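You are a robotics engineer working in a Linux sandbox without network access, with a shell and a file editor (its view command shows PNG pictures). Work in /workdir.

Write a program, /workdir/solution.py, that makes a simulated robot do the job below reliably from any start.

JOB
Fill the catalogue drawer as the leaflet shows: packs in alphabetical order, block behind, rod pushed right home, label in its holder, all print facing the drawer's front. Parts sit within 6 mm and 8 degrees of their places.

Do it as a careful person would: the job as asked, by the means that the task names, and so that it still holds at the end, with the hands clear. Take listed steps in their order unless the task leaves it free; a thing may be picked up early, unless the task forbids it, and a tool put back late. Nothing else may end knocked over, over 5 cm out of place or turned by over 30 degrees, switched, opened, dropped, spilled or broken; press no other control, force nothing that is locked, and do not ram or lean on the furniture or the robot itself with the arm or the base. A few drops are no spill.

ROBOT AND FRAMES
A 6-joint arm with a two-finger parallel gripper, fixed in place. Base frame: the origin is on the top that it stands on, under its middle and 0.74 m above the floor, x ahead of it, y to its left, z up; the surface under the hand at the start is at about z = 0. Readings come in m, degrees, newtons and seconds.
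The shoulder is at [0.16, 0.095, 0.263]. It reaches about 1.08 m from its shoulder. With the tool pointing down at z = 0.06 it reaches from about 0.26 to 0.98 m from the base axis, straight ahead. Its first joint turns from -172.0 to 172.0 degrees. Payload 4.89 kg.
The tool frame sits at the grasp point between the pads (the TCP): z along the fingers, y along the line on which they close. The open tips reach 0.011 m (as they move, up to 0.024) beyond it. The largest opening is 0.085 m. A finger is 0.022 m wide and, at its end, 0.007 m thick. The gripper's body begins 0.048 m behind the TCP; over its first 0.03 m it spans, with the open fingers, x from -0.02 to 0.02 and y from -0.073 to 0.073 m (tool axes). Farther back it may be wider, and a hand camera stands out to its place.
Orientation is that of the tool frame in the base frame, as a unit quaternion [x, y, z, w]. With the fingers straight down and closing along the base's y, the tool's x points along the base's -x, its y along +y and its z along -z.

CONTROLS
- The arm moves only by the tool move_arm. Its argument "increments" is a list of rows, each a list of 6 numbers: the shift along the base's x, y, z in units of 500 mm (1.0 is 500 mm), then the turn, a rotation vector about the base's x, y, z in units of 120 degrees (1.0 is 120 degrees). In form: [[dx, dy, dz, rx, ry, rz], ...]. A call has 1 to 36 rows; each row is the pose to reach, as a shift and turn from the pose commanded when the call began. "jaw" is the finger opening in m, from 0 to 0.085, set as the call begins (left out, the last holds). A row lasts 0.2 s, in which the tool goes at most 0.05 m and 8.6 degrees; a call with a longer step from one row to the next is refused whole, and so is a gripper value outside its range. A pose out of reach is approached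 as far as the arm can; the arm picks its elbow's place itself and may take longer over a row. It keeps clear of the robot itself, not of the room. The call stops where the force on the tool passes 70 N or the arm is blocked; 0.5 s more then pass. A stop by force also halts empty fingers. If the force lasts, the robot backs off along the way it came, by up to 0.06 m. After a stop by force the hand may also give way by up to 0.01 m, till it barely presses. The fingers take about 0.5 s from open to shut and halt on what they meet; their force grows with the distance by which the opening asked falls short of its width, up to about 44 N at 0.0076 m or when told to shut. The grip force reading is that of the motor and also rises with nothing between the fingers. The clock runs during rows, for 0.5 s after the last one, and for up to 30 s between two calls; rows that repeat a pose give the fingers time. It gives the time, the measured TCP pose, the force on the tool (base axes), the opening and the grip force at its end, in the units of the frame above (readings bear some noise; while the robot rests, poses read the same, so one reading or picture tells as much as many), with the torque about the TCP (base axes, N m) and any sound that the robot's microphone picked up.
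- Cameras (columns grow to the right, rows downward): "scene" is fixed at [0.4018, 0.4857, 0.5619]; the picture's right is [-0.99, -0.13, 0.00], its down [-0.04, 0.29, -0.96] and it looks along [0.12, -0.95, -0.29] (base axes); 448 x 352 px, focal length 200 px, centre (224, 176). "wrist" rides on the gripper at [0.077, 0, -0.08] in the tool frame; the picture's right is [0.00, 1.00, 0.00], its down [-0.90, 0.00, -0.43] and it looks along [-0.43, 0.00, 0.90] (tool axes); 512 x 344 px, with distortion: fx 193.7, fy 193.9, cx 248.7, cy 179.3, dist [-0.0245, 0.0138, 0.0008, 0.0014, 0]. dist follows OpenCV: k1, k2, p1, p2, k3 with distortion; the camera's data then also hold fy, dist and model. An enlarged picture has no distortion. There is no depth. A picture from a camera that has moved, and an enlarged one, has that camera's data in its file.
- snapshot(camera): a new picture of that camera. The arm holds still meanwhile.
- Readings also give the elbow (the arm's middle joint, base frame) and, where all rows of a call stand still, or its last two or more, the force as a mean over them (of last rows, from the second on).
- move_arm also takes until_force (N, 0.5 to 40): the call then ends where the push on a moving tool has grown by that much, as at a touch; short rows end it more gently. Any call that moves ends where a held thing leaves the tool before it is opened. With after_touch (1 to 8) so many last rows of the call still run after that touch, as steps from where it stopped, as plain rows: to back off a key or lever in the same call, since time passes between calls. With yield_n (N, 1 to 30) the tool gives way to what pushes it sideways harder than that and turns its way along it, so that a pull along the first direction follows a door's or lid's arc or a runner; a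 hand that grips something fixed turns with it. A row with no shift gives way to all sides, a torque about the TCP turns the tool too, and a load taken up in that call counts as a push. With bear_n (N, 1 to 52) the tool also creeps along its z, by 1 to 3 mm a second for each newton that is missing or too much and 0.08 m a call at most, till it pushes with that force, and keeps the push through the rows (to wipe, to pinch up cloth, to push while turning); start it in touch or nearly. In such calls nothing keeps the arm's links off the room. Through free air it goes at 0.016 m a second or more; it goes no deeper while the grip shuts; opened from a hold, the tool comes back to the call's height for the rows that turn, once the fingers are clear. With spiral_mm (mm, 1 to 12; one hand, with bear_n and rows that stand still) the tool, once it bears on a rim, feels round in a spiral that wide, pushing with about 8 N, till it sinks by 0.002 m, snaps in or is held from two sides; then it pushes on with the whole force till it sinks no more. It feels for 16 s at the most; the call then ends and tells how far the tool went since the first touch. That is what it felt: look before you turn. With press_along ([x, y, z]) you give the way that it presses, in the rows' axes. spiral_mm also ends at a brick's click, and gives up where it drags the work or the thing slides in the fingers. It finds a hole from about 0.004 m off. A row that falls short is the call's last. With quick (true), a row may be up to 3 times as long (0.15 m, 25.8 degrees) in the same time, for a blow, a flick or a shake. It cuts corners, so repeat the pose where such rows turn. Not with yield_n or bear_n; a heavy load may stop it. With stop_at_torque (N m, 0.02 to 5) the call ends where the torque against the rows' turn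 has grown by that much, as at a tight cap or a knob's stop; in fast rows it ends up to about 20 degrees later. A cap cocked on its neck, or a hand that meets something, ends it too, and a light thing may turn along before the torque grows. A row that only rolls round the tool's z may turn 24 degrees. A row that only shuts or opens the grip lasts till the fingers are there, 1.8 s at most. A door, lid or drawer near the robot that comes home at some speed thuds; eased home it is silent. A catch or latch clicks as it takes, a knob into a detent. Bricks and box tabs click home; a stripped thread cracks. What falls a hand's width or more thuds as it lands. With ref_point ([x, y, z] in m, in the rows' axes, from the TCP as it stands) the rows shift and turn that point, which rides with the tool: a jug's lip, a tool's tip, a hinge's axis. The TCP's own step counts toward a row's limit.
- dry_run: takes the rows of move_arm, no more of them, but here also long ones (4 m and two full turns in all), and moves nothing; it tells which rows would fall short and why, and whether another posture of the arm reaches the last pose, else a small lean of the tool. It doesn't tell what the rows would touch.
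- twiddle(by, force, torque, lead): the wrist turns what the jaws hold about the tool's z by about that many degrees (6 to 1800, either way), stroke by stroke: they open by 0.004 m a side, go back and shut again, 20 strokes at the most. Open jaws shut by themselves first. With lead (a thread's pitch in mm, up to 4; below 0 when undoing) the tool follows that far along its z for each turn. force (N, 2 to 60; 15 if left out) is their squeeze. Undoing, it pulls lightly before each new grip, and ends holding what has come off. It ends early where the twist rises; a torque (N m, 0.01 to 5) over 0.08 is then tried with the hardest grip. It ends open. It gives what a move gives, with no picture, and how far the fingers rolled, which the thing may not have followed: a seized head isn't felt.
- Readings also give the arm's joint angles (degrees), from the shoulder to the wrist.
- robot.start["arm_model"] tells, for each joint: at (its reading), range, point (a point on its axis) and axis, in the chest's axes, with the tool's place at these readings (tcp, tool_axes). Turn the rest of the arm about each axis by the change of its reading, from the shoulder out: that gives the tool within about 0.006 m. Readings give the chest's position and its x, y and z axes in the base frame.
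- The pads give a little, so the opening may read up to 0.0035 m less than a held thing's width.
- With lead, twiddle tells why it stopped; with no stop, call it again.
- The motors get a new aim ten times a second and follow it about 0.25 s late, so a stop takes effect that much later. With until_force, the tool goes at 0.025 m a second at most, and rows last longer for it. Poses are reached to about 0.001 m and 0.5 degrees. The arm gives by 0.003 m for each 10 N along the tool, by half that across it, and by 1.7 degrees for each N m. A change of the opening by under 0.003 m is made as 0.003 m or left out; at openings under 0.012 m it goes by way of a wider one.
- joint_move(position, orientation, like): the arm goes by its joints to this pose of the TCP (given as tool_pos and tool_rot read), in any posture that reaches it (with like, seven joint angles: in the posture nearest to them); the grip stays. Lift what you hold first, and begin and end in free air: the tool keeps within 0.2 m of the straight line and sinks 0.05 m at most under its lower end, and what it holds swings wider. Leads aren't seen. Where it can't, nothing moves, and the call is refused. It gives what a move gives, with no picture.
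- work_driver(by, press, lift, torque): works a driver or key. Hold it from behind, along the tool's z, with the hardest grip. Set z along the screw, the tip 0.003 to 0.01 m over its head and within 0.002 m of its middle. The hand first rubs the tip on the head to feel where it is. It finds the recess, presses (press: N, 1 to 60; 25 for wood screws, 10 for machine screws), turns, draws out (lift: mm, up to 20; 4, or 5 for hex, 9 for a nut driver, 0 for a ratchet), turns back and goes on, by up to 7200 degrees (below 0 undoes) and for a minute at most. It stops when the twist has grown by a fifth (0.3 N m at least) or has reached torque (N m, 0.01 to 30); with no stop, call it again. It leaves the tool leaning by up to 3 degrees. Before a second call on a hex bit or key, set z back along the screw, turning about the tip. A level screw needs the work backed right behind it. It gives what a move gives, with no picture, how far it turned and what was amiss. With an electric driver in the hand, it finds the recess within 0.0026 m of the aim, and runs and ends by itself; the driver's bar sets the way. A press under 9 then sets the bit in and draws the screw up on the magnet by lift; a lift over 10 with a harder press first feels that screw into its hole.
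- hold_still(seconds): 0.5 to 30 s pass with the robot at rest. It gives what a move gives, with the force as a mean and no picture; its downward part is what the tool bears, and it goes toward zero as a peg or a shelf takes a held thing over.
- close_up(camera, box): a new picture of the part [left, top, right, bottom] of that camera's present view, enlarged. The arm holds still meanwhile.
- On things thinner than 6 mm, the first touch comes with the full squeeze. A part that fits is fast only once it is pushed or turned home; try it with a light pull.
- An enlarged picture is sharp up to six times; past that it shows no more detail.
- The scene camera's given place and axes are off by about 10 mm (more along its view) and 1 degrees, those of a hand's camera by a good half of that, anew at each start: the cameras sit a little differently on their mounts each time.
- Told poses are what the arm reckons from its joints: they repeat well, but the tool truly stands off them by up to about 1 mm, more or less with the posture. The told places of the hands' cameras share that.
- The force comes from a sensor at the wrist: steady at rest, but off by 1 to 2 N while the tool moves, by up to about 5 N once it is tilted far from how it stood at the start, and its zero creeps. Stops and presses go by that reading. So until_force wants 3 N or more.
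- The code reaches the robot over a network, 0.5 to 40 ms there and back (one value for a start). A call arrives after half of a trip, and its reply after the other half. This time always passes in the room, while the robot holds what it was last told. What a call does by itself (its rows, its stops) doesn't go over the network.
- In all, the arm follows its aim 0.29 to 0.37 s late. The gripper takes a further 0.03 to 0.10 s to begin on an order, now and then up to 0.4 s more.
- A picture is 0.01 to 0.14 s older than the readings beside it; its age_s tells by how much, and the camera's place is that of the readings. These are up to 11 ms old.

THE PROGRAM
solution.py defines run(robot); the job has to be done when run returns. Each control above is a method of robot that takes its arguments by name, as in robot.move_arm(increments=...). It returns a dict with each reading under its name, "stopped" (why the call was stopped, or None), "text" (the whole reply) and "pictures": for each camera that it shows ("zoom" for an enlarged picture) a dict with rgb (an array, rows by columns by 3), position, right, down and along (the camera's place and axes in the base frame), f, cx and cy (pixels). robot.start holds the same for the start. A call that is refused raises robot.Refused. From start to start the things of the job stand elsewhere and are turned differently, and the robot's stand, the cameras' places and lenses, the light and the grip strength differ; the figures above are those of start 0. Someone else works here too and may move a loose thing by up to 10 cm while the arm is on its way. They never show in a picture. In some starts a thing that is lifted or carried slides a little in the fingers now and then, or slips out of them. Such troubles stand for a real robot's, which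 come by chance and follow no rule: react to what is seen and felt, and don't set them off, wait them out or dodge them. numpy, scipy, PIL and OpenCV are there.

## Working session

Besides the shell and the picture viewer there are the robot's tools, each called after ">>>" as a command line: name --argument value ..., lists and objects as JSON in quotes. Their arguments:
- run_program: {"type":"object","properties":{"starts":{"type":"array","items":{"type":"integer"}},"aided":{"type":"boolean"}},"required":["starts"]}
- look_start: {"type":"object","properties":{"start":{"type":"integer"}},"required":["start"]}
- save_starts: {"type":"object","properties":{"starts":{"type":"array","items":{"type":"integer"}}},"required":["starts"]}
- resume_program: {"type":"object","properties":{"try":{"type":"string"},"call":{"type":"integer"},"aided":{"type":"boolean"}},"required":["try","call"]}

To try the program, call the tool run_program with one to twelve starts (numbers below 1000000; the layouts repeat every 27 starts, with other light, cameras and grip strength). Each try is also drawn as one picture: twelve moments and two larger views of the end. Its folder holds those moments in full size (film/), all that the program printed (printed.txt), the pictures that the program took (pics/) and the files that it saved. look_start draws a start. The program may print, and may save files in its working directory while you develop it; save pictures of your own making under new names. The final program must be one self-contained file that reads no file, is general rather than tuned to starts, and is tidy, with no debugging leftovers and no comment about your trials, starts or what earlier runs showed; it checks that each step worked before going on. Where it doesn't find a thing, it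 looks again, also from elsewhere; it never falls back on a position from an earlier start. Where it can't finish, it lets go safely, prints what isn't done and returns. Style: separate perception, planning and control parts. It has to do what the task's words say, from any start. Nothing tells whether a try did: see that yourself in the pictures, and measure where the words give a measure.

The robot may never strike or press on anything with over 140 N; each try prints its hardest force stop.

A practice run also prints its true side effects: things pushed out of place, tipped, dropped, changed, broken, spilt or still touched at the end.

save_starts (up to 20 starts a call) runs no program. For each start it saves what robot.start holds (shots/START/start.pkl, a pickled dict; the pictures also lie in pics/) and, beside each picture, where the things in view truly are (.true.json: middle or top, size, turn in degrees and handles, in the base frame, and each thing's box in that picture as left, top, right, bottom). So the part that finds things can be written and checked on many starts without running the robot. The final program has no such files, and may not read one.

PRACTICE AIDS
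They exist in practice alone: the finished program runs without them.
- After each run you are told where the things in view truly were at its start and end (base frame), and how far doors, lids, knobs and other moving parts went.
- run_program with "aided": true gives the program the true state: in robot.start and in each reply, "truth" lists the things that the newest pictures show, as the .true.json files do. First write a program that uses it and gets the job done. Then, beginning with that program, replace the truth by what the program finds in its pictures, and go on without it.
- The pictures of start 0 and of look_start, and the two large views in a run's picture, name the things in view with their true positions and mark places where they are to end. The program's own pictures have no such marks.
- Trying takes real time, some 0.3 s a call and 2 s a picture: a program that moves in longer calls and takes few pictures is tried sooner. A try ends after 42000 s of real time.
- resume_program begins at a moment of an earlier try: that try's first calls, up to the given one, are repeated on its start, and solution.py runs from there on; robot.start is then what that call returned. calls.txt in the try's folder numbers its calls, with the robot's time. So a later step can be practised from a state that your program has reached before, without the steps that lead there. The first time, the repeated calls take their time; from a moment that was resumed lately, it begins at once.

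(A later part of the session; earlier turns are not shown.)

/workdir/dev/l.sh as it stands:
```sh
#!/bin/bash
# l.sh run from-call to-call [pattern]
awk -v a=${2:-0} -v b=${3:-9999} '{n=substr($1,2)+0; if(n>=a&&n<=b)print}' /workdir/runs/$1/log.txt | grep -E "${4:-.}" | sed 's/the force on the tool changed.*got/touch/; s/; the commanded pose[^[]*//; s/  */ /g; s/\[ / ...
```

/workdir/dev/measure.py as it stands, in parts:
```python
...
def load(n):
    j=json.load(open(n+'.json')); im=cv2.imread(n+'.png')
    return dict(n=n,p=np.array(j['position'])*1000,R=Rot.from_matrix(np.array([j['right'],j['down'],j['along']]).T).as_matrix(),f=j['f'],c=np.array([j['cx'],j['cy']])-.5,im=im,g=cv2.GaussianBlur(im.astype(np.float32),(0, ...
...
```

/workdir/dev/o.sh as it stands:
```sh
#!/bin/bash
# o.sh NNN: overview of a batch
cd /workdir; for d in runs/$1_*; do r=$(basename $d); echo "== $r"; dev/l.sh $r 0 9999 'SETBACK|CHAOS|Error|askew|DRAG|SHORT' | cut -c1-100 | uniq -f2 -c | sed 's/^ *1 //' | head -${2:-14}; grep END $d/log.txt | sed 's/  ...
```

>>> run_program --starts '[159,161,173,179,182,183,184,185]' --aided true

```text
start 159: the program ran to its end; ended at 650 s after 361 calls; force stops 0; side effects: none; picture: runs/065_start159/film.png
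truly, at the start (base frame, m): oak catalogue drawer middle [0.223, 0.496, 0.048], turned 118.0 degrees; red card pack middle [0.292, 0.285, 0.046], turned -64.0 degrees; yellow card pack middle [0.125, 0.869, 0.046], turned -57.0 degrees; green card pack middle [0.395, 0.622, 0.046], turned -77.0 degrees; blue card pack middle [0.178, 0.739, 0.046], turned 151.0 degrees; purple card pack middle [0.256, 0.939, 0.046], turned -110.0 degrees; follower block middle [0.287, 0.731, 0.048], turned -71.0 degrees; brass card rod middle [0.041, 0.21, 0.02], turned 35.0 degrees; drawer label middle [0.417, 0.13, 0.022], turned -61.0 degrees
truly, at the end (base frame, m): oak catalogue drawer middle [0.215, 0.489, 0.048], turned 132.0 degrees; red card pack middle [0.248, 0.521, 0.052], turned 132.0 degrees; yellow card pack middle [0.231, 0.504, 0.052], turned 132.0 degrees; green card pack middle [0.212, 0.488, 0.052], turned 132.0 degrees; blue card pack middle [0.195, 0.472, 0.052], turned 132.0 degrees; purple card pack middle [0.174, 0.453, 0.052], turned 132.0 degrees; follower block middle [0.156, 0.437, 0.054], turned -48.0 degrees; brass card rod middle [0.214, 0.489, 0.017], turned 132.0 degrees; drawer label middle [0.274, 0.542, 0.081], turned 132.0 degrees; catalogue leaflet middle [0.558, 0.487, 0.133], turned -95.0 degrees
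The drawer is filled.

start 161: the program ran to its end; ended at 625 s after 353 calls; force stops 0; side effects: none; picture: runs/065_start161/film.png
truly, at the start (base frame, m): oak catalogue drawer middle [0.527, -0.287, 0.048], turned 83.0 degrees; red card pack middle [0.269, -0.359, 0.046], turned 149.0 degrees; yellow card pack middle [0.946, -0.189, 0.046], turned 174.0 degrees; green card pack middle [0.747, -0.414, 0.046], turned -152.0 degrees; blue card pack middle [0.749, -0.098, 0.046], turned -141.0 degrees; purple card pack middle [0.957, -0.334, 0.046], turned -172.0 degrees; follower block middle [0.783, -0.313, 0.048], turned 173.0 degrees; brass card rod middle [0.306, -0.149, 0.02], turned -88.0 degrees; drawer label middle [0.115, -0.339, 0.022], turned 179.0 degrees; rod rest middle [0.306, -0.149, 0.012], turned -178.0 degrees
truly, at the end (base frame, m): oak catalogue drawer middle [0.525, -0.287, 0.048], turned 83.0 degrees; red card pack middle [0.57, -0.291, 0.052], turned 83.0 degrees; yellow card pack middle [0.546, -0.288, 0.052], turned 83.0 degrees; green card pack middle [0.521, -0.286, 0.052], turned 83.0 degrees; blue card pack middle [0.497, -0.282, 0.052], turned 83.0 degrees; purple card pack middle [0.472, -0.281, 0.052], turned 83.0 degrees; follower block middle [0.448, -0.278, 0.054], turned -97.0 degrees; brass card rod middle [0.524, -0.286, 0.017], turned 83.0 degrees; drawer label middle [0.603, -0.296, 0.081], turned 83.0 degrees; catalogue leaflet middle [0.591, -0.61, 0.133], turned -177.0 degrees; rod rest middle [0.306, -0.148, 0.012], turned -178.0 degrees
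The drawer is filled.

start 173: the program ran to its end; ended at 642 s after 362 calls; force stops 0; side effects: none; picture: runs/065_start173/film.png
truly, at the start (base frame, m): oak catalogue drawer middle [0.25, 0.454, 0.048], turned -15.0 degrees; red card pack middle [0.323, 0.242, 0.046], turned 81.0 degrees; yellow card pack middle [0.106, 0.777, 0.046], turned -86.0 degrees; green card pack middle [0.451, 0.697, 0.046], turned -98.0 degrees; blue card pack middle [0.188, 0.721, 0.046], turned -71.0 degrees; purple card pack middle [0.353, 0.869, 0.046], turned 93.0 degrees; follower block middle [0.351, 0.719, 0.048], turned -85.0 degrees; brass card rod middle [0.247, 0.148, 0.02], turned 2.0 degrees; drawer label middle [0.341, 0.056, 0.022], turned -119.0 degrees; slotted label stand middle [0.341, 0.056, 0.007], turned -119.0 degrees; rod rest middle [0.247, 0.148, 0.012], turned -88.0 degrees
truly, at the end (base frame, m): oak catalogue drawer middle [0.249, 0.454, 0.048], turned -14.0 degrees; red card pack middle [0.238, 0.409, 0.052], turned -14.0 degrees; yellow card pack middle [0.245, 0.432, 0.052], turned -13.0 degrees; green card pack middle [0.25, 0.456, 0.052], turned -13.0 degrees; blue card pack middle [0.256, 0.481, 0.052], turned -13.0 degrees; purple card pack middle [0.26, 0.505, 0.052], turned -13.0 degrees; follower block middle [0.266, 0.528, 0.054], turned 167.0 degrees; brass card rod middle [0.249, 0.454, 0.017], turned -13.0 degrees; drawer label middle [0.23, 0.376, 0.081], turned -14.0 degrees; rod rest middle [0.247, 0.148, 0.012], turned -88.0 degrees; slotted label stand middle [0.341, 0.056, 0.007], turned -119.0 degrees
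The drawer is filled.

start 179: the program ran to its end; ended at 738 s after 433 calls; force stops 0; side effects: none; picture: runs/065_start179/film.png
truly, at the start (base frame, m): oak catalogue drawer middle [0.526, -0.225, 0.048], turned 149.0 degrees; red card pack middle [0.339, -0.411, 0.046], turned 9.0 degrees; yellow card pack middle [0.881, -0.141, 0.046], turned -44.0 degrees; green card pack middle [0.681, -0.408, 0.046], turned -3.0 degrees; blue card pack middle [0.734, -0.234, 0.046], turned 174.0 degrees; purple card pack middle [0.839, -0.393, 0.046], turned 156.0 degrees; follower block middle [0.753, -0.303, 0.048], turned -6.0 degrees; brass card rod middle [0.179, -0.223, 0.005], turned 91.0 degrees; drawer label middle [0.165, -0.292, 0.022], turned -150.0 degrees; rod rest middle [0.25, -0.18, 0.012], turned 180.0 degrees; catalogue leaflet middle [0.553, -0.581, 0.133], turned -177.0 degrees
truly, at the end (base frame, m): oak catalogue drawer middle [0.578, -0.197, 0.048], turned 148.0 degrees; red card pack middle [0.603, -0.158, 0.052], turned 148.0 degrees; yellow card pack middle [0.59, -0.179, 0.052], turned 148.0 degrees; green card pack middle [0.576, -0.199, 0.052], turned 148.0 degrees; blue card pack middle [0.563, -0.22, 0.052], turned 148.0 degrees; purple card pack middle [0.551, -0.24, 0.052], turned 148.0 degrees; follower block middle [0.539, -0.261, 0.054], turned 148.0 degrees; brass card rod middle [0.578, -0.197, 0.017], turned 148.0 degrees; drawer label middle [0.62, -0.129, 0.081], turned 148.0 degrees
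The drawer is filled.

start 182: the program ran to its end; ended at 623 s after 354 calls; force stops 0; side effects: none; picture: runs/065_start182/film.png
truly, at the start (base frame, m): oak catalogue drawer middle [0.482, -0.339, 0.048], turned -137.0 degrees; red card pack middle [0.263, -0.457, 0.046], turned 176.0 degrees; yellow card pack middle [0.866, -0.099, 0.046], turned 4.0 degrees; green card pack middle [0.794, -0.431, 0.046], turned 177.0 degrees; blue card pack middle [0.757, -0.231, 0.046], turned -141.0 degrees; purple card pack middle [0.959, -0.327, 0.046], turned 72.0 degrees; follower block middle [0.782, -0.326, 0.048], turned 173.0 degrees; brass card rod middle [0.248, -0.146, 0.02], turned -104.0 degrees; drawer label middle [0.173, -0.288, 0.022], turned -175.0 degrees; slotted label stand middle [0.173, -0.288, 0.007], turned -175.0 degrees; catalogue leaflet middle [0.468, -0.618, 0.133], turned 176.0 degrees; rod rest middle [0.248, -0.145, 0.012], turned 166.0 degrees
truly, at the end (base frame, m): oak catalogue drawer middle [0.486, -0.347, 0.048], turned -149.0 degrees; red card pack middle [0.463, -0.307, 0.052], turned -149.0 degrees; yellow card pack middle [0.475, -0.328, 0.052], turned -149.0 degrees; green card pack middle [0.488, -0.349, 0.052], turned -149.0 degrees; blue card pack middle [0.5, -0.369, 0.052], turned -149.0 degrees; purple card pack middle [0.514, -0.391, 0.052], turned -149.0 degrees; follower block middle [0.526, -0.412, 0.054], turned -149.0 degrees; brass card rod middle [0.487, -0.347, 0.017], turned -149.0 degrees; drawer label middle [0.446, -0.278, 0.081], turned -149.0 degrees; rod rest middle [0.248, -0.145, 0.012], turned 166.0 degrees; slotted label stand middle [0.173, -0.288, 0.007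], turned -175.0 degrees; catalogue leaflet middle [0.468, -0.618, 0.133], turned 176.0 degrees
The drawer is filled.

start 183: the program ran to its end; ended at 657 s after 363 calls; force stops 0; side effects: none; picture: runs/065_start183/film.png
truly, at the start (base frame, m): oak catalogue drawer middle [0.559, -0.244, 0.048], turned -32.0 degrees; red card pack middle [0.232, -0.483, 0.046], turned -168.0 degrees; yellow card pack middle [0.863, -0.209, 0.046], turned -154.0 degrees; green card pack middle [0.789, -0.383, 0.046], turned 176.0 degrees; blue card pack middle [0.737, -0.131, 0.046], turned -58.0 degrees; purple card pack middle [0.929, -0.386, 0.046], turned 154.0 degrees; follower block middle [0.801, -0.297, 0.048], turned 178.0 degrees; brass card rod middle [0.236, -0.271, 0.005], turned -115.0 degrees; drawer label middle [0.157, -0.4, 0.022], turned -177.0 degrees; rod rest middle [0.25, -0.18, 0.012], turned 180.0 degrees; slotted label stand middle [0.157, -0.4, 0.007], turned -177.0 degrees; catalogue leaflet middle [0.586, -0.585, 0.133], turned -172.0 degrees
truly, at the end (base frame, m): oak catalogue drawer middle [0.56, -0.241, 0.048], turned -32.0 degrees; red card pack middle [0.535, -0.28, 0.052], turned -32.0 degrees; yellow card pack middle [0.548, -0.26, 0.052], turned -32.0 degrees; green card pack middle [0.56, -0.239, 0.052], turned -32.0 degrees; blue card pack middle [0.574, -0.219, 0.052], turned -32.0 degrees; purple card pack middle [0.589, -0.196, 0.052], turned -32.0 degrees; follower block middle [0.6, -0.175, 0.054], turned 148.0 degrees; brass card rod middle [0.561, -0.241, 0.017], turned -31.0 degrees; drawer label middle [0.519, -0.31, 0.081], turned -32.0 degrees; catalogue leaflet middle [0.586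, -0.585, 0.133], turned -172.0 degrees; rod rest middle [0.25, -0.18, 0.012], turned 180.0 degrees
The drawer is filled.

start 184: the program ran to its end; ended at 606 s after 341 calls; force stops 0; side effects: none; picture: runs/065_start184/film.png
truly, at the start (base frame, m): oak catalogue drawer middle [0.533, -0.251, 0.048], turned -101.0 degrees; red card pack middle [0.282, -0.506, 0.046], turned 106.0 degrees; yellow card pack middle [0.906, -0.178, 0.046], turned -140.0 degrees; green card pack middle [0.81, -0.372, 0.046], turned 166.0 degrees; blue card pack middle [0.738, -0.135, 0.046], turned -1.0 degrees; purple card pack middle [0.98, -0.369, 0.046], turned 19.0 degrees; follower block middle [0.689, -0.436, 0.048], turned 1.0 degrees; brass card rod middle [0.306, -0.312, 0.02], turned -78.0 degrees; drawer label middle [0.112, -0.301, 0.022], turned 176.0 degrees
truly, at the end (base frame, m): oak catalogue drawer middle [0.537, -0.252, 0.048], turned -101.0 degrees; red card pack middle [0.493, -0.243, 0.052], turned -101.0 degrees; yellow card pack middle [0.517, -0.247, 0.052], turned -101.0 degrees; green card pack middle [0.54, -0.253, 0.052], turned -101.0 degrees; blue card pack middle [0.566, -0.256, 0.052], turned -101.0 degrees; purple card pack middle [0.59, -0.261, 0.052], turned -101.0 degrees; follower block middle [0.613, -0.266, 0.054], turned 79.0 degrees; brass card rod middle [0.538, -0.252, 0.017], turned -101.0 degrees; drawer label middle [0.46, -0.237, 0.081], turned -101.0 degrees; rod rest middle [0.305, -0.312, 0.012], turned -167.0 degrees; catalogue leaflet middle [0.542, -0.602, 0.133], turned -179.0 degrees; slotted label stand middle [0.112, -0.301, 0.007], turned 176.0 degrees
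The drawer is filled.

start 185: the program ran to its end; ended at 927 s after 534 calls; force stops 0; side effects: none; picture: runs/065_start185/film.png
truly, at the start (base frame, m): oak catalogue drawer middle [0.271, 0.243, 0.048], turned -8.0 degrees; red card pack middle [0.459, -0.042, 0.046], turned -167.0 degrees; yellow card pack middle [0.153, 0.657, 0.046], turned -81.0 degrees; green card pack middle [0.431, 0.454, 0.046], turned -86.0 degrees; blue card pack middle [0.232, 0.491, 0.046], turned -89.0 degrees; purple card pack middle [0.318, 0.645, 0.046], turned -79.0 degrees; follower block middle [0.358, 0.444, 0.048], turned -61.0 degrees; brass card rod middle [0.261, -0.025, 0.02], turned -9.0 degrees; drawer label middle [0.268, -0.191, 0.022], turned -92.0 degrees; catalogue leaflet middle [0.579, 0.316, 0.133], turned -93.0 degrees; rod rest middle [0.261, -0.026, 0.012], turned -99.0 degrees
truly, at the end (base frame, m): oak catalogue drawer middle [0.269, 0.241, 0.048], turned -7.0 degrees; red card pack middle [0.264, 0.194, 0.052], turned -7.0 degrees; yellow card pack middle [0.266, 0.218, 0.052], turned -7.0 degrees; green card pack middle [0.27, 0.242, 0.052], turned -7.0 degrees; blue card pack middle [0.272, 0.266, 0.052], turned -7.0 degrees; purple card pack middle [0.275, 0.294, 0.052], turned -7.0 degrees; follower block middle [0.277, 0.318, 0.054], turned -7.0 degrees; brass card rod middle [0.269, 0.242, 0.016], turned -7.0 degrees; drawer label middle [0.26, 0.162, 0.081], turned -6.0 degrees; rod rest middle [0.26, -0.025, 0.012], turned -99.0 degrees; catalogue leaflet middle [0.582, 0.316, 0.133], turned -93.0 degrees
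The drawer is filled.
```

```bash
cd /workdir && dev/o.sh 065; grep -E "drawer|SLIDE" runs/065_start179/log.txt | awk '{print $1,$2,$3,$4,$5,$(NF-4),$(NF-3),$(NF-1)}' | uniq -f5 | head
```

```text
== 065_start159
[361 649] END real 574 cpu 49 MB 307 R[1.7 31.8 52. ] R[0.4 55.8 52. ] R[1.3 80.6 52. ] R[0.7 103.9 52. ] R[0.7 132.3 52. ] R[0.8 156.3 54. ] y-180.0 t0 R[0.7 78.4 17. ] y0.0 t2 R[-0.1 -1.6 81. ]
== 065_start161
[353 625] END real 552 cpu 51 MB 307 R[1.5 32.5 52. ] R[1.6 56.7 52. ] R[0.5 81.8 52. ] R[1.6 106.1 52. ] R[-0.5 131. 52. ] R[-0.5 155.2 54. ] y-180.0 t0 R[0.9 78.8 17. ] y0.0 t4 R[0.6 -0.8 81. ]
== 065_start173
[362 642] END real 541 cpu 49 MB 309 R[0.2 31.4 52. ] R[1.4 55.4 52. ] y1.0 t0 R[0.5 79.9 52. ] y1.0 t0 R[0.3 105.6 52. ] y1.0 t0 R[-1.7 129.8 52. ] y1.0 t0 R[-1.4 153.6 54. ] y-179.0 t0 R[0. 77.7 17. ] y1.0 t1 R[0.4 -2.6 81. ]
== 065_start179
[39 59] SETBACK the drawer did not stay in its place while it was looked at
[93 118] askew at [230. -270. 120.]
[321 540] SHORT 0.003 0.1 [-18.43 37.91 106.2 144.13 89.92 103.45] [-18.5, 37.7, 0.0, 106.0, 143.8, 
[324 546] SHORT 0.003 0.2 [-17.08 27.8 102.22 130.09 89.92 104.92] [-17.0, 27.9, 0.0, 102.5, 130.6, 
[324 546] SETBACK the arm fell short
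[433 738] END real 614 cpu 63 MB 290 R[-0.5 31.4 52. ] R[-0.6 56.1 52. ] R[0.6 80.5 52. ] R[0.5 105.2 52. ] R[0.1 128.5 52. ] R[-0.8 152.6 54. ] R[0. 77.7 17. ] y0.0 t25 R[0.4 -2.2 81. ]
== 065_start182
[354 622] END real 541 cpu 52 MB 303 R[-0.9 31.6 52. ] R[-0.4 55.7 52. ] R[-0.7 80.4 52. ] R[-0.7 103.8 52. ] R[-1.3 129.8 52. ] R[-0.8 154. 54. ] R[-0.9 78.2 17. ] y0.0 t4 R[-1.3 -2. 81. ]
== 065_start183
[363 656] END real 550 cpu 53 MB 307 R[-0.5 31.4 52. ] R[-0.1 55.2 52. ] R[-1.1 79.4 52. ] R[0.2 103.8 52. ] R[0.7 131.2 52. ] R[-1.1 154.9 54. ] y-180.0 t0 R[0.8 78.2 17. ] y1.0 t0 R[1.8 -2.5 81. ]
== 065_start184
[341 606] END real 540 cpu 51 MB 307 R[-0.4 32.8 52. ] R[-1.1 57.1 52. ] R[0.4 80.8 52. ] R[-1.6 106.9 52. ] R[-1.3 131.4 52. ] R[-0.8 155. 54. ] y-180.0 t0 R[-0.2 78.7 17. ] y0.0 t2 R[-0. -0.7 81. ]
== 065_start185
[82 124] SETBACK the red pack slipped out of the fingers
      2 [211 359] SETBACK the yellow pack slipped out of the fingers
[534 926] END real 766 cpu 83 MB 307 R[0.8 30.4 52. ] R[-0.2 54.5 52. ] R[0.9 78.8 52. ] R[-0.1 102.9 52. ] R[-0.5 131. 52. ] R[-1.4 155.1 54. ] R[-0.1 78.7 16. ] y0.0 t2 R[0.7 -1.8 81. ] y1.0 t0
[26 40] accept drawer [0.53] 526. -225. y149.0
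[39 59] SETBACK the drawer while it looked
[42 62] REJECT drawer [0.05] 580. -194. y148.0
[357 611] accept drawer [0.64] 579. -196. y148.0
[385 662] accept drawer [0.66] 578. -197. y148.0
[420 727] STEP restore_drawer cpu 727] STEP cpu
[423 730] accept drawer [0.55] 578. -197. y148.0
```

```bash
cd /workdir && grep SHORT runs/065_start179/log.txt | cut -c1-500; dev/l.sh 065_start179 300 345 | grep -v SHORT; grep -h SHORT runs/05[4-7]*/log.txt runs/06*/log.txt | cut -c1-60
```

```text
[321 540] SHORT 0.003 0.1 [-18.43  37.91 106.2  144.13  89.92 103.45] [-18.5, 37.7, 0.0, 106.0, 143.8, 89.9, 103.5] clock: 539.9|tool_pos: [0.6641, -0.0601, 0.0415]|tool_rot: [0.875, 0.485, 0.001, 0.0]|force: [-0.4, -1.3, 4.4]|moment: [-0.08, 0.09, 0.01]|finger_gap: 0.0|grasp_force: 14.9|joint angles: [-18.5, 37.7, 0.0, 106.0, 143.8, 89.9, 103.5]|elbow: [0.308, -0.0761, 0.599]|joints allow a turn about the tool's
[324 546] SHORT 0.003 0.2 [-17.08  27.8  102.22 130.09  89.92 104.92] [-17.0, 27.9, 0.0, 102.5, 130.6, 89.7, 104.9] clock: 546.2|tool_pos: [0.6712, -0.0459, 0.1425]|tool_rot: [0.875, 0.485, 0.003, 0.0]|force: [0.0, -0.2, -1.1]|moment: [0.04, -0.01, -0.01]|finger_gap: 0.0239|grasp_force: 0.0|joint angles: [-17.0, 27.9, 0.0, 102.5, 130.6, 89.7, 104.9]|elbow: [0.2521, -0.0519, 0.639]|joints allow a turn about the to
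[300 497] feed [0.72 -2.85 -1.4 ] [0. 22.59 -0.3 ]
[301 499] feed [0.35 -2.26 -0.4 ] [0. 33.88 -0.48]
[303 502] STEP thread_rod cpu 55
[308 509] accept drawer [0.67] [579.77 -193.49 48.72] 148.1 T[580. -194. 48.] y148.0 t0
[309 509] measure rod 0.45 [0.47 -0.41 -0.01 -0. -0. -0.08] R[-0.4 -49.9 13. ] y0.0 t4
[315 527] gripped rod 0.0151 [0.4 0.3 1.5] [-0.2 0.21 -0.65 0. -0.12 -0.02]
[317 531] feed [0.37 -2.48 -2.1 ] [0. 13.39 0. ]
[318 534] feed [-0.45 -1.93 -2.1 ] [0. 26.78 -0.39]
[319 536] feed [0.45 -1.48 -2.4 ] [0. 40.17 -0.78]
[320 538] feed [-0.22 -1.54 -2.6 ] [0. 53.56 -1.26]
[321 540] STOP row 6: touch [-0.4, -1.3, 4.4] [0.6641, -0.0601, 0.0415] 0.0
[321 540] feed [-0.17 1.78 2.9 ] [0. 66.94 -1.8 ]
[324 546] SETBACK the arm fell short
[328 550] accept drawer [0.6] [579.7 -193.83 48.71] 148.2 T[580. -194. 48.] y148.0 t0
[329 550] measure rod 0.4 [0.36 -0.97 -0.02 -0. -0. 0.47] R[0.5 10.8 17. ] y1.0 t25
[334 562] gripped rod 0.0155 [0.1 0.2 0.3] [0.21 0.06 0.12 0.02 0.03 -0.09]
[336 566] feed [0.12 -3.22 -1.41] [0. 11.74 0. ]
[337 568] feed [0.16 -2.72 -1.3 ] [0. 23.49 -0.18]
[338 570] feed [0.85 -2.88 -1.6 ] [0. 35.23 -0.33]
[339 572] feed [0.31 -2.39 -1.5 ] [0.02 46.98 -0.57]
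[321 540] SHORT 0.003 0.1 [-18.43  37.91 106.2  144.13  89.9
[324 546] SHORT 0.003 0.2 [-17.08  27.8  102.22 130.09  89.9
```

>>> run_program --starts '[186,187,188,189,190,191,192,193]' --aided true

```text
start 186: the program ran to its end; ended at 903 s after 510 calls; force stops 0; side effects: none; picture: runs/066_start186/film.png
truly, at the start (base frame, m): oak catalogue drawer middle [0.223, 0.496, 0.048], turned 118.0 degrees; red card pack middle [0.292, 0.285, 0.046], turned -64.0 degrees; yellow card pack middle [0.125, 0.869, 0.046], turned -57.0 degrees; green card pack middle [0.395, 0.622, 0.046], turned -77.0 degrees; blue card pack middle [0.178, 0.739, 0.046], turned 151.0 degrees; purple card pack middle [0.256, 0.939, 0.046], turned -110.0 degrees; follower block middle [0.287, 0.731, 0.048], turned -71.0 degrees; brass card rod middle [0.041, 0.21, 0.02], turned 35.0 degrees; drawer label middle [0.417, 0.13, 0.022], turned -61.0 degrees; slotted label stand middle [0.417, 0.13, 0.007], turned -61.0 degrees; catalogue leaflet middle [0.558, 0.487, 0.133], turned -95.0 degrees
truly, at the end (base frame, m): oak catalogue drawer middle [0.213, 0.489, 0.048], turned 132.0 degrees; red card pack middle [0.245, 0.52, 0.052], turned 132.0 degrees; yellow card pack middle [0.228, 0.503, 0.052], turned 132.0 degrees; green card pack middle [0.209, 0.487, 0.052], turned 132.0 degrees; blue card pack middle [0.192, 0.47, 0.052], turned 132.0 degrees; purple card pack middle [0.174, 0.455, 0.052], turned 132.0 degrees; follower block middle [0.157, 0.438, 0.054], turned 132.0 degrees; brass card rod middle [0.212, 0.488, 0.017], turned 132.0 degrees; drawer label middle [0.272, 0.542, 0.081], turned 132.0 degrees; catalogue leaflet middle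 [0.558, 0.487, 0.133], turned -95.0 degrees
The drawer is filled.

start 187: the program ran to its end; ended at 615 s after 343 calls; force stops 0; side effects: none; picture: runs/066_start187/film.png
truly, at the start (base frame, m): oak catalogue drawer middle [0.319, 0.449, 0.048], turned -123.0 degrees; red card pack middle [0.289, 0.169, 0.046], turned -115.0 degrees; yellow card pack middle [0.099, 0.885, 0.046], turned -106.0 degrees; green card pack middle [0.43, 0.741, 0.046], turned -108.0 degrees; blue card pack middle [0.147, 0.712, 0.046], turned -57.0 degrees; purple card pack middle [0.244, 0.867, 0.046], turned 106.0 degrees; follower block middle [0.328, 0.636, 0.048], turned -175.0 degrees; brass card rod middle [0.106, 0.282, 0.02], turned -23.0 degrees; drawer label middle [0.453, 0.141, 0.022], turned -110.0 degrees; catalogue leaflet middle [0.58, 0.407, 0.133], turned -93.0 degrees; slotted label stand middle [0.453, 0.141, 0.007], turned -110.0 degrees; rod rest middle [0.106, 0.281, 0.012], turned -113.0 degrees
truly, at the end (base frame, m): oak catalogue drawer middle [0.321, 0.447, 0.048], turned -123.0 degrees; red card pack middle [0.285, 0.471, 0.052], turned -123.0 degrees; yellow card pack middle [0.305, 0.458, 0.052], turned -123.0 degrees; green card pack middle [0.326, 0.445, 0.052], turned -123.0 degrees; blue card pack middle [0.346, 0.431, 0.052], turned -123.0 degrees; purple card pack middle [0.366, 0.418, 0.052], turned -123.0 degrees; follower block middle [0.386, 0.405, 0.054], turned -123.0 degrees; brass card rod middle [0.322, 0.447, 0.017], turned -123.0 degrees; drawer label middle [0.254, 0.49, 0.081], turned -123.0 degrees; rod rest middle [0.106, 0.281, 0.012], turned -113.0 degrees; catalogue leaflet middle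 [0.58, 0.407, 0.133], turned -93.0 degrees
The drawer is filled.

start 188: the program ran to its end; ended at 694 s after 399 calls; force stops 0; side effects: none; picture: runs/066_start188/film.png
truly, at the start (base frame, m): oak catalogue drawer middle [0.528, -0.287, 0.048], turned 83.0 degrees; red card pack middle [0.27, -0.359, 0.046], turned 149.0 degrees; yellow card pack middle [0.946, -0.189, 0.046], turned 174.0 degrees; green card pack middle [0.747, -0.414, 0.046], turned -152.0 degrees; blue card pack middle [0.749, -0.097, 0.046], turned -141.0 degrees; purple card pack middle [0.957, -0.334, 0.046], turned -172.0 degrees; follower block middle [0.783, -0.313, 0.048], turned 173.0 degrees; brass card rod middle [0.306, -0.149, 0.02], turned -88.0 degrees; drawer label middle [0.115, -0.339, 0.022], turned 179.0 degrees; slotted label stand middle [0.115, -0.339, 0.007], turned 179.0 degrees; rod rest middle [0.306, -0.149, 0.012], turned -178.0 degrees
truly, at the end (base frame, m): oak catalogue drawer middle [0.524, -0.286, 0.048], turned 83.0 degrees; red card pack middle [0.57, -0.291, 0.052], turned 83.0 degrees; yellow card pack middle [0.546, -0.289, 0.052], turned 83.0 degrees; green card pack middle [0.522, -0.287, 0.052], turned 83.0 degrees; blue card pack middle [0.498, -0.283, 0.052], turned 83.0 degrees; purple card pack middle [0.47, -0.279, 0.052], turned 83.0 degrees; follower block middle [0.446, -0.276, 0.054], turned 83.0 degrees; brass card rod middle [0.523, -0.286, 0.017], turned 83.0 degrees; drawer label middle [0.603, -0.296, 0.081], turned 83.0 degrees; catalogue leaflet middle [0.591, -0.61, 0.133], turned -177.0 degrees
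The drawer is filled.

start 189: the program ran to its end; ended at 763 s after 452 calls; force stops 0; side effects: none; picture: runs/066_start189/film.png
truly, at the start (base frame, m): oak catalogue drawer middle [0.544, -0.336, 0.048], turned -92.0 degrees; red card pack middle [0.288, -0.414, 0.046], turned -53.0 degrees; yellow card pack middle [0.765, -0.104, 0.046], turned 139.0 degrees; green card pack middle [0.744, -0.415, 0.046], turned -21.0 degrees; blue card pack middle [0.766, -0.223, 0.046], turned 147.0 degrees; purple card pack middle [0.955, -0.332, 0.046], turned -156.0 degrees; follower block middle [0.779, -0.309, 0.048], turned 177.0 degrees; brass card rod middle [0.254, -0.103, 0.02], turned -85.0 degrees; drawer label middle [0.151, -0.313, 0.022], turned -149.0 degrees; catalogue leaflet middle [0.567, -0.581, 0.133], turned 176.0 degrees
truly, at the end (base frame, m): oak catalogue drawer middle [0.544, -0.336, 0.048], turned -92.0 degrees; red card pack middle [0.501, -0.334, 0.052], turned -92.0 degrees; yellow card pack middle [0.525, -0.336, 0.052], turned -92.0 degrees; green card pack middle [0.549, -0.337, 0.052], turned -92.0 degrees; blue card pack middle [0.573, -0.338, 0.052], turned -92.0 degrees; purple card pack middle [0.6, -0.338, 0.052], turned -92.0 degrees; follower block middle [0.624, -0.338, 0.054], turned 88.0 degrees; brass card rod middle [0.545, -0.336, 0.017], turned -92.0 degrees; drawer label middle [0.465, -0.334, 0.081], turned -92.0 degrees; catalogue leaflet middle [0.567, -0.581, 0.133], turned 176.0 degrees; slotted label stand middle [0.151, -0.312, 0.007], turned -149.0 degrees; rod rest middle [0.254, -0.102, 0.012], turned -175.0 degrees
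The drawer is filled.

start 190: the program ran to its end; ended at 672 s after 388 calls; force stops 0; side effects: none; picture: runs/066_start190/film.png
truly, at the start (base frame, m): oak catalogue drawer middle [0.293, 0.511, 0.048], turned 8.0 degrees; red card pack middle [0.317, 0.22, 0.046], turned -64.0 degrees; yellow card pack middle [0.197, 0.859, 0.046], turned -7.0 degrees; green card pack middle [0.409, 0.775, 0.046], turned -78.0 degrees; blue card pack middle [0.106, 0.659, 0.046], turned -111.0 degrees; purple card pack middle [0.327, 0.892, 0.046], turned -97.0 degrees; follower block middle [0.271, 0.741, 0.048], turned -85.0 degrees; brass card rod middle [0.173, 0.178, 0.02], turned -34.0 degrees; drawer label middle [0.497, 0.12, 0.022], turned -89.0 degrees; catalogue leaflet middle [0.576, 0.387, 0.133], turned -84.0 degrees; slotted label stand middle [0.497, 0.12, 0.007], turned -89.0 degrees
truly, at the end (base frame, m): oak catalogue drawer middle [0.293, 0.514, 0.048], turned 9.0 degrees; red card pack middle [0.299, 0.467, 0.052], turned 9.0 degrees; yellow card pack middle [0.295, 0.491, 0.052], turned 9.0 degrees; green card pack middle [0.292, 0.515, 0.052], turned 9.0 degrees; blue card pack middle [0.289, 0.544, 0.052], turned 9.0 degrees; purple card pack middle [0.285, 0.568, 0.052], turned 9.0 degrees; follower block middle [0.28, 0.591, 0.054], turned -171.0 degrees; brass card rod middle [0.293, 0.515, 0.017], turned 9.0 degrees; drawer label middle [0.305, 0.435, 0.081], turned 9.0 degrees; catalogue leaflet middle [0.576, 0.387, 0.133], turned -84.0 degrees; rod rest middle [0.173, 0.178, 0.012], turned -124.0 degrees; slotted label stand middle [0.497, 0.12, 0.007], turned -89.0 degrees
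The drawer is filled.

start 191: the program ran to its end; ended at 634 s after 346 calls; force stops 0; side effects: none; picture: runs/066_start191/film.png
truly, at the start (base frame, m): oak catalogue drawer middle [0.547, -0.306, 0.048], turned 124.0 degrees; red card pack middle [0.351, -0.339, 0.046], turned -123.0 degrees; yellow card pack middle [0.898, -0.101, 0.046], turned -121.0 degrees; green card pack middle [0.833, -0.442, 0.046], turned 10.0 degrees; blue card pack middle [0.782, -0.228, 0.046], turned 163.0 degrees; purple card pack middle [0.913, -0.356, 0.046], turned -155.0 degrees; follower block middle [0.755, -0.328, 0.048], turned -137.0 degrees; brass card rod middle [0.38, -0.117, 0.02], turned -62.0 degrees; catalogue leaflet middle [0.524, -0.601, 0.133], turned 178.0 degrees; rod rest middle [0.379, -0.118, 0.012], turned -152.0 degrees
truly, at the end (base frame, m): oak catalogue drawer middle [0.545, -0.307, 0.048], turned 124.0 degrees; red card pack middle [0.582, -0.281, 0.052], turned 124.0 degrees; yellow card pack middle [0.562, -0.295, 0.052], turned 124.0 degrees; green card pack middle [0.542, -0.308, 0.052], turned 124.0 degrees; blue card pack middle [0.522, -0.321, 0.052], turned 124.0 degrees; purple card pack middle [0.502, -0.335, 0.052], turned 124.0 degrees; follower block middle [0.482, -0.349, 0.054], turned -56.0 degrees; brass card rod middle [0.544, -0.307, 0.017], turned 124.0 degrees; drawer label middle [0.611, -0.263, 0.081], turned 123.0 degrees; rod rest middle [0.379, -0.117, 0.012], turned -152.0 degrees; catalogue leaflet middle [0.524, -0.601, 0.133], turned 178.0 degrees
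The drawer is filled.

start 192: the program ran to its end; ended at 620 s after 343 calls; force stops 0; side effects: none; picture: runs/066_start192/film.png
truly, at the start (base frame, m): oak catalogue drawer middle [0.551, -0.315, 0.048], turned 23.0 degrees; red card pack middle [0.322, -0.293, 0.046], turned -135.0 degrees; yellow card pack middle [0.893, -0.103, 0.046], turned -149.0 degrees; green card pack middle [0.748, -0.428, 0.046], turned 21.0 degrees; blue card pack middle [0.669, -0.118, 0.046], turned 122.0 degrees; purple card pack middle [0.924, -0.442, 0.046], turned 76.0 degrees; follower block middle [0.794, -0.242, 0.048], turned 179.0 degrees; brass card rod middle [0.37, -0.124, 0.02], turned -99.0 degrees; drawer label middle [0.218, -0.274, 0.022], turned -173.0 degrees; rod rest middle [0.37, -0.124, 0.012], turned 171.0 degrees
truly, at the end (base frame, m): oak catalogue drawer middle [0.55, -0.316, 0.048], turned 24.0 degrees; red card pack middle [0.567, -0.357, 0.052], turned 24.0 degrees; yellow card pack middle [0.558, -0.334, 0.052], turned 24.0 degrees; green card pack middle [0.548, -0.313, 0.052], turned 24.0 degrees; blue card pack middle [0.539, -0.29, 0.052], turned 24.0 degrees; purple card pack middle [0.528, -0.268, 0.052], turned 24.0 degrees; follower block middle [0.517, -0.247, 0.054], turned 24.0 degrees; brass card rod middle [0.55, -0.316, 0.017], turned 24.0 degrees; drawer label middle [0.583, -0.389, 0.081], turned 24.0 degrees; catalogue leaflet middle [0.475, -0.606, 0.133], turned 179.0 degrees
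The drawer is filled.

start 193: the program ran to its end; ended at 630 s after 359 calls; force stops 0; side effects: none; picture: runs/066_start193/film.png
truly, at the start (base frame, m): oak catalogue drawer middle [0.178, 0.38, 0.048], turned 82.0 degrees; red card pack middle [0.35, 0.226, 0.046], turned -60.0 degrees; yellow card pack middle [0.156, 0.778, 0.046], turned 119.0 degrees; green card pack middle [0.327, 0.681, 0.046], turned -89.0 degrees; blue card pack middle [0.048, 0.563, 0.046], turned -139.0 degrees; purple card pack middle [0.376, 0.702, 0.046], turned -95.0 degrees; follower block middle [0.254, 0.609, 0.048], turned -65.0 degrees; brass card rod middle [0.217, 0.135, 0.02], turned -12.0 degrees; drawer label middle [0.328, 0.104, 0.022], turned -87.0 degrees; catalogue leaflet middle [0.551, 0.428, 0.133], turned -82.0 degrees
truly, at the end (base frame, m): oak catalogue drawer middle [0.177, 0.38, 0.048], turned 68.0 degrees; red card pack middle [0.219, 0.364, 0.052], turned 68.0 degrees; yellow card pack middle [0.196, 0.373, 0.052], turned 68.0 degrees; green card pack middle [0.173, 0.381, 0.052], turned 68.0 degrees; blue card pack middle [0.151, 0.389, 0.052], turned 68.0 degrees; purple card pack middle [0.129, 0.399, 0.052], turned 68.0 degrees; follower block middle [0.106, 0.407, 0.054], turned 68.0 degrees; brass card rod middle [0.176, 0.38, 0.016], turned 68.0 degrees; drawer label middle [0.251, 0.35, 0.081], turned 68.0 degrees; catalogue leaflet middle [0.551, 0.428, 0.133], turned -82.0 degrees; rod rest middle [0.215, 0.135, 0.012], turned -102.0 degrees; slotted label stand middle [0.328, 0.104, 0.007], turned -87.0 degrees
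The drawer is filled.
```

```bash
cd /workdir && dev/o.sh 066
```

```text
== 066_start186
[126 208] SETBACK the green pack slipped out of the fingers
[444 797] SETBACK the label slipped out of the fingers
[510 903] END real 752 cpu 82 MB 306 R[1.6 33.2 52. ] R[0.4 57.2 52. ] R[1.2 82. 52. ] R[-0.1 106. 52. ] R[0.8 129.4 52. ] R[-0.4 153.4 54. ] R[-0.1 79.1 17. ] y0.0 t1 R[-0.1 -1.6 81. ]
== 066_start187
[343 615] END real 568 cpu 53 MB 308 R[-0.5 34.4 52. ] R[-0.5 58.3 52. ] R[-1. 83. 52.] R[-0.2 107.4 52. ] R[-0.2 131.2 52. ] R[-0.2 155.1 54. ] R[-0.5 78.5 17. ] R[0.4 -1.9 81. ]
== 066_start188
[101 162] SETBACK the yellow pack slipped out of the fingers
[347 612] SETBACK the label slipped out of the fingers
[399 693] END real 635 cpu 69 MB 308 R[0.6 31.4 52. ] R[-0.3 55.5 52. ] R[-1.2 79.6 52. ] R[-0.2 103.9 52. ] R[0.4 132.2 52. ] R[0.4 156.3 54. ] R[-0.1 78.7 17. ] y0.0 t1 R[-0.3 -1.9 81. ]
== 066_start189
      2 [125 204] SETBACK the green pack slipped out of the fingers
      3 [249 410] SETBACK the block slipped out of the fingers
[452 763] END real 658 cpu 84 MB 308 R[-0.5 34.7 52. ] R[0.7 58.7 52. ] R[0.8 82.7 52. ] R[1. 106.8 52. ] R[0. 133.7 52. ] R[-0.8 157.7 54. ] y-180.0 t0 R[-0. 78.7 17. ] y0.0 t1 R[0.8 -1.3 81. ]
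== 066_start190
[279 482] SETBACK the rod is stuck on its way through the packs
[388 672] END real 609 cpu 60 MB 307 R[-1.4 30.3 52. ] R[-1.6 54.7 52. ] R[-0.8 78.8 52. ] R[0.7 108. 52. ] R[0.5 132.3 52. ] R[-0.8 155.8 54. ] y-180.0 t0 R[0.2 78.7 17. ] y0.0 t6 R[-0.5 -2.2 81. ]
== 066_start191
[346 634] END real 578 cpu 58 MB 306 R[0.9 32.5 52. ] R[0.4 56.9 52. ] R[0.8 80.7 52. ] R[1.3 104.6 52. ] R[0.8 129. 52. ] R[0.4 153.4 54. ] y-180.0 t0 R[0.6 78.5 17. ] y0.0 t1 R[-0.4 -1.6 81. ] y-1.0 t0
== 066_start192
[343 620] END real 573 cpu 57 MB 307 R[-1.1 33.3 52. ] R[-0. 58. 52.] R[-0.6 81.3 52. ] R[0.5 105.9 52. ] R[-0.6 130.5 52. ] R[-2.1 154.2 54. ] R[0. 77.7 17. ] R[0.5 -2.4 81. ]
== 066_start193
[359 630] END real 575 cpu 56 MB 307 R[0.9 32.8 52. ] R[0.6 57.5 52. ] R[-0.6 81.8 52. ] R[-1.4 105.2 52. ] R[-0.4 129.3 52. ] R[-1.6 153.6 54. ] R[-0.4 78.6 16. ] y0.0 t2 R[-0.1 -2.1 81. ]
```

```bash
cd /workdir && ls start0 start0/pics shots/0 shots/0/pics runs/066_start189/film | head -50; python -c "
import json
j=json.load(open('shots/0/pics/000_wrist.true.json'))
print(type(j), j.keys() if isinstance(j,dict) else '')
for t in (j if isinstance(j,list) else j['things']): print(t)
" | cut -c1-400
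```

```text
runs/066_start189/film:
00_0s.png
01_37s.png
02_75s.png
03_100s.png
04_131s.png
05_166s.png
06_239s.png
07_305s.png
08_387s.png
09_479s.png
10_663s.png
11_763s.png

shots/0:
pics
start.pkl

shots/0/pics:
000_scene.json
000_scene.png
000_scene.true.json
000_wrist.json
000_wrist.png
000_wrist.true.json

start0:
pics

start0/pics:
000_scene.json
000_scene.png
000_wrist.json
000_wrist.png
<class 'dict'> dict_keys(['time_s', 'things'])
{'name': 'oak catalogue drawer', 'centre': [0.544, -0.336, 0.048], 'size': [0.152, 0.199, 0.096], 'yaw': -92.0, 'tilt': 0, 'foot_top_z': [0.0, 0.096], 'box': [152, 93, 267, 210]}
{'name': 'red card pack', 'centre': [0.288, -0.414, 0.046], 'size': [0.125, 0.024, 0.092], 'yaw': -53.0, 'tilt': 0, 'foot_top_z': [0.0, 0.092], 'box': [112, -1, 142, 12]}
{'name': 'yellow card pack', 'centre': [0.765, -0.104, 0.046], 'size': [0.125, 0.024, 0.092], 'yaw': 139.0, 'tilt': 0, 'foot_top_z': [0.0, 0.092], 'box': [300, 219, 345, 282]}
{'name': 'green card pack', 'centre': [0.744, -0.415, 0.046], 'size': [0.125, 0.024, 0.092], 'yaw': -21.0, 'tilt': 0, 'foot_top_z': [0.0, 0.092], 'box': [172, 208, 205, 276]}
{'name': 'blue card pack', 'centre': [0.766, -0.223, 0.046], 'size': [0.125, 0.024, 0.092], 'yaw': 147.0, 'tilt': 0, 'foot_top_z': [0.0, 0.092], 'box': [255, 218, 301, 283]}
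{'name': 'purple card pack', 'centre': [0.955, -0.332, 0.046], 'size': [0.125, 0.024, 0.092], 'yaw': -156.0, 'tilt': 0, 'foot_top_z': [0.0, 0.092], 'box': [213, 274, 245, 331]}
{'name': 'follower block', 'centre': [0.779, -0.309, 0.048], 'size': [0.125, 0.024, 0.096], 'yaw': 177.0, 'tilt': 0, 'foot_top_z': [0.0, 0.096], 'box': [231, 221, 244, 281]}
{'name': 'brass card rod', 'centre': [0.254, -0.103, 0.02], 'size': [0.016, 0.193, 0.016], 'yaw': -85.0, 'tilt': 0, 'foot_top_z': [0.012, 0.028], 'box': [381, -1, 388, 20]}
{'name': 'drawer label', 'centre': [0.151, -0.313, 0.022], 'size': [0.058, 0.002, 0.032], 'yaw': -149.0, 'tilt': 0, 'foot_top_z': [0.006, 0.038]}
{'name': 'catalogue leaflet', 'centre': [0.567, -0.581, 0.133], 'size': [0.42, 0.193, 0.265], 'yaw': 176.0, 'tilt': 0, 'foot_top_z': [0.0, 0.265], 'box': [-29, -8, 158, 341]}
{'name': 'rod rest', 'centre': [0.254, -0.103, 0.012], 'size': [0.14, 0.034, 0.023], 'yaw': -175.0, 'tilt': 0, 'foot_top_z': [0.0, 0.023], 'box': [366, -1, 389, 2]}
```

View /workdir/runs/066_start189/film.png

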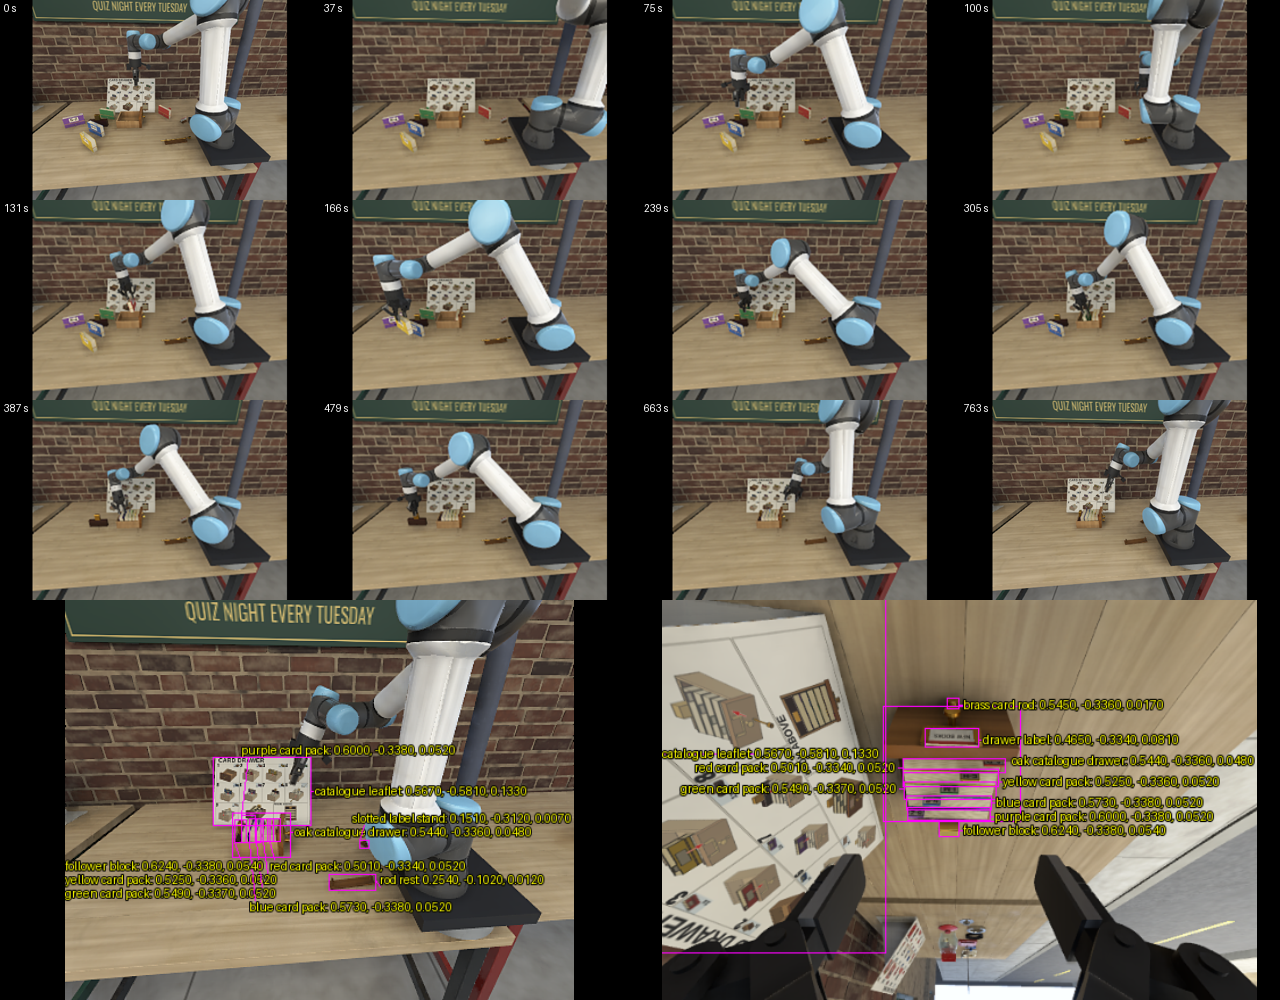

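```bash
cd /workdir && for d in runs/057* runs/06[4-6]*; do if grep -q closed $d/log.txt; then echo $d; sed -n '/STEP close_up/,/STEP fit_label/p' $d/log.txt | grep -E "measure|closed|pushed" | sed 's/  */ /g; s/\[ /[/g' | awk '{ if ($3=="measure") {n=($4=="rod")?0:1; printf "%s %s|%s%s ", $4,$(7+n),$(12+n),$(13+n)} else printf "\n   %s %s ", $3,$5 }'; echo; fi; done | sed 's/R\[[-0-9.]*\.[0-9]\?\([0-9]\{2,3\}\.\)/\1/g' | head -60; ls runs | head -12
```

```text
runs/057_start147
red 4.37|34.4 purple 3.14|132.9 
   closed 2.61 
   pushed -7.69 rod 1.98|78.3 red 1.96|33. purple 1.4|131.5 
runs/057_start148
red 5.01|36.6 purple 3.17|133.2 
   closed 3.68 
   pushed -7.71 rod -2.85|78.6 red 2.71|33.9 purple 0.93|131.4 
runs/057_start149
red 6.37|]R[1. purple 3.18|134. 
   closed 4.32 
   pushed -9.13 rod -2.04|78.7 red 1.54|32.4 purple 3.12|133. 
runs/057_start150
red 6.39|36.7 purple 3.21|]R[-0.1 
   closed 2.13 
   pushed -6.08 rod -1.05|78.7 red 0.32|]R[0.4 purple 3.19|]R[-0.1 
runs/057_start151
red 6.42|37.2 purple 3.15|]R[0.5 
   closed 3.77 
   pushed -7.67 rod 1.6|78.7 red 0.51|32.1 purple 0.18|]R[0.3 
runs/057_start155
red 6.12|36.9 purple 3.35|33.2 
   closed 4.22 
   pushed -5.23 rod -2.72|78.6 red 1.29|32. purple 3.2|33.2 
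runs/057_start156
red 6.4|36.9 purple 3.32|132.6 
   closed 4.62 
   pushed -5.77 rod 1.41|78.5 red 0.99|]R[0.3 purple 3.2|132.6 
runs/057_start157
red 6.21|36.9 purple 3.27|133.8 
   closed 4.2 
   pushed -6.87 rod 0.34|78.7 red 2.98|34. purple -0.14|]R[0.1 
runs/057_start158
red 5.97|]R[1.4 purple 3.2|133.7 
   closed 2.99 
   pushed -4.65 rod 1.87|77.7 red 1.22|31.3 purple 2.04|]R[0.8 
runs/064_start159
red 6.45|36.6 purple 3.35|133.7 
   closed 2.39 
   pushed -6.45 rod -1.31|78.4 red 1.16|31.7 purple 3.13|133. 
runs/064_start160
red 6.42|38. purple 3.19|134. 
   closed 4.25 
   pushed -5.94 rod 3.23|79.1 red 0.69|32.2 purple 2.95|133.2 
runs/064_start161
red 6.55|37.5 purple 3.3|133.1 
   closed 3.58 
   pushed -5.97 rod -1.37|]R[-0.1 red 0.63|31.6 purple 0.1|130.2 
runs/064_start173
red 6.27|37.4 purple 3.04|133.2 
   closed 3.88 
   pushed -5.72 rod -1.03|78.7 red 1.04|31.4 purple 3.09|133.5 
runs/064_start179
red 6.46|37.4 purple 3.26|133.4 
   closed 4.04 
   pushed -5.25 rod 1.96|78.6 red 0.31|31.1 purple 3.25|132.9 
runs/064_start180
red 6.46|36.7 purple 3.24|132.9 
   closed 2.95 
   pushed 0.26 rod -2.85|78.8 red 1.39|31.7 purple -1.7|127.9 
004_start0
005_start0
006_start0
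007_start0
007_start14
008_start0
009_start1
009_start10
009_start12
009_start14
009_start17
009_start2
```

```bash
cd /workdir && ls pics | head -60; ls runs/00[4-8]*/ | head -70 | tr '\n' ' '; ls dev
```

```text
layouts0.png
layouts1.png
m.png
m2.png
sc.png
wr.png
runs/004_start0/:  runs/005_start0/:  runs/006_start0/:  runs/007_start0/:  runs/007_start14/:  runs/008_start0/: base0.py
build.sh
collect.py
db.sh
ed.py
fing.py
from.sh
fuzz.py
fz_draw.py
hist.py
hooks.py
l.sh
lab.sh
layouts.pkl
layouts.py
lib.py
measure.py
mklayouts.py
mont.py
o.sh
off.pkl
ortho0.py
rb.sh
showdata.py
slips.py
src_v2
src_v3
stat3.py
t_cal.py
t_col.py
t_find.py
t_fing.py
t_hand.py
t_hand2.py
t_lab.py
t_lab2.py
t_plan.py
t_rod.py
t_route.py
t_survey.py
t_v.py
tri.py
x_chaos.py
x_drawer.py
x_main.py
x_resume.py
```

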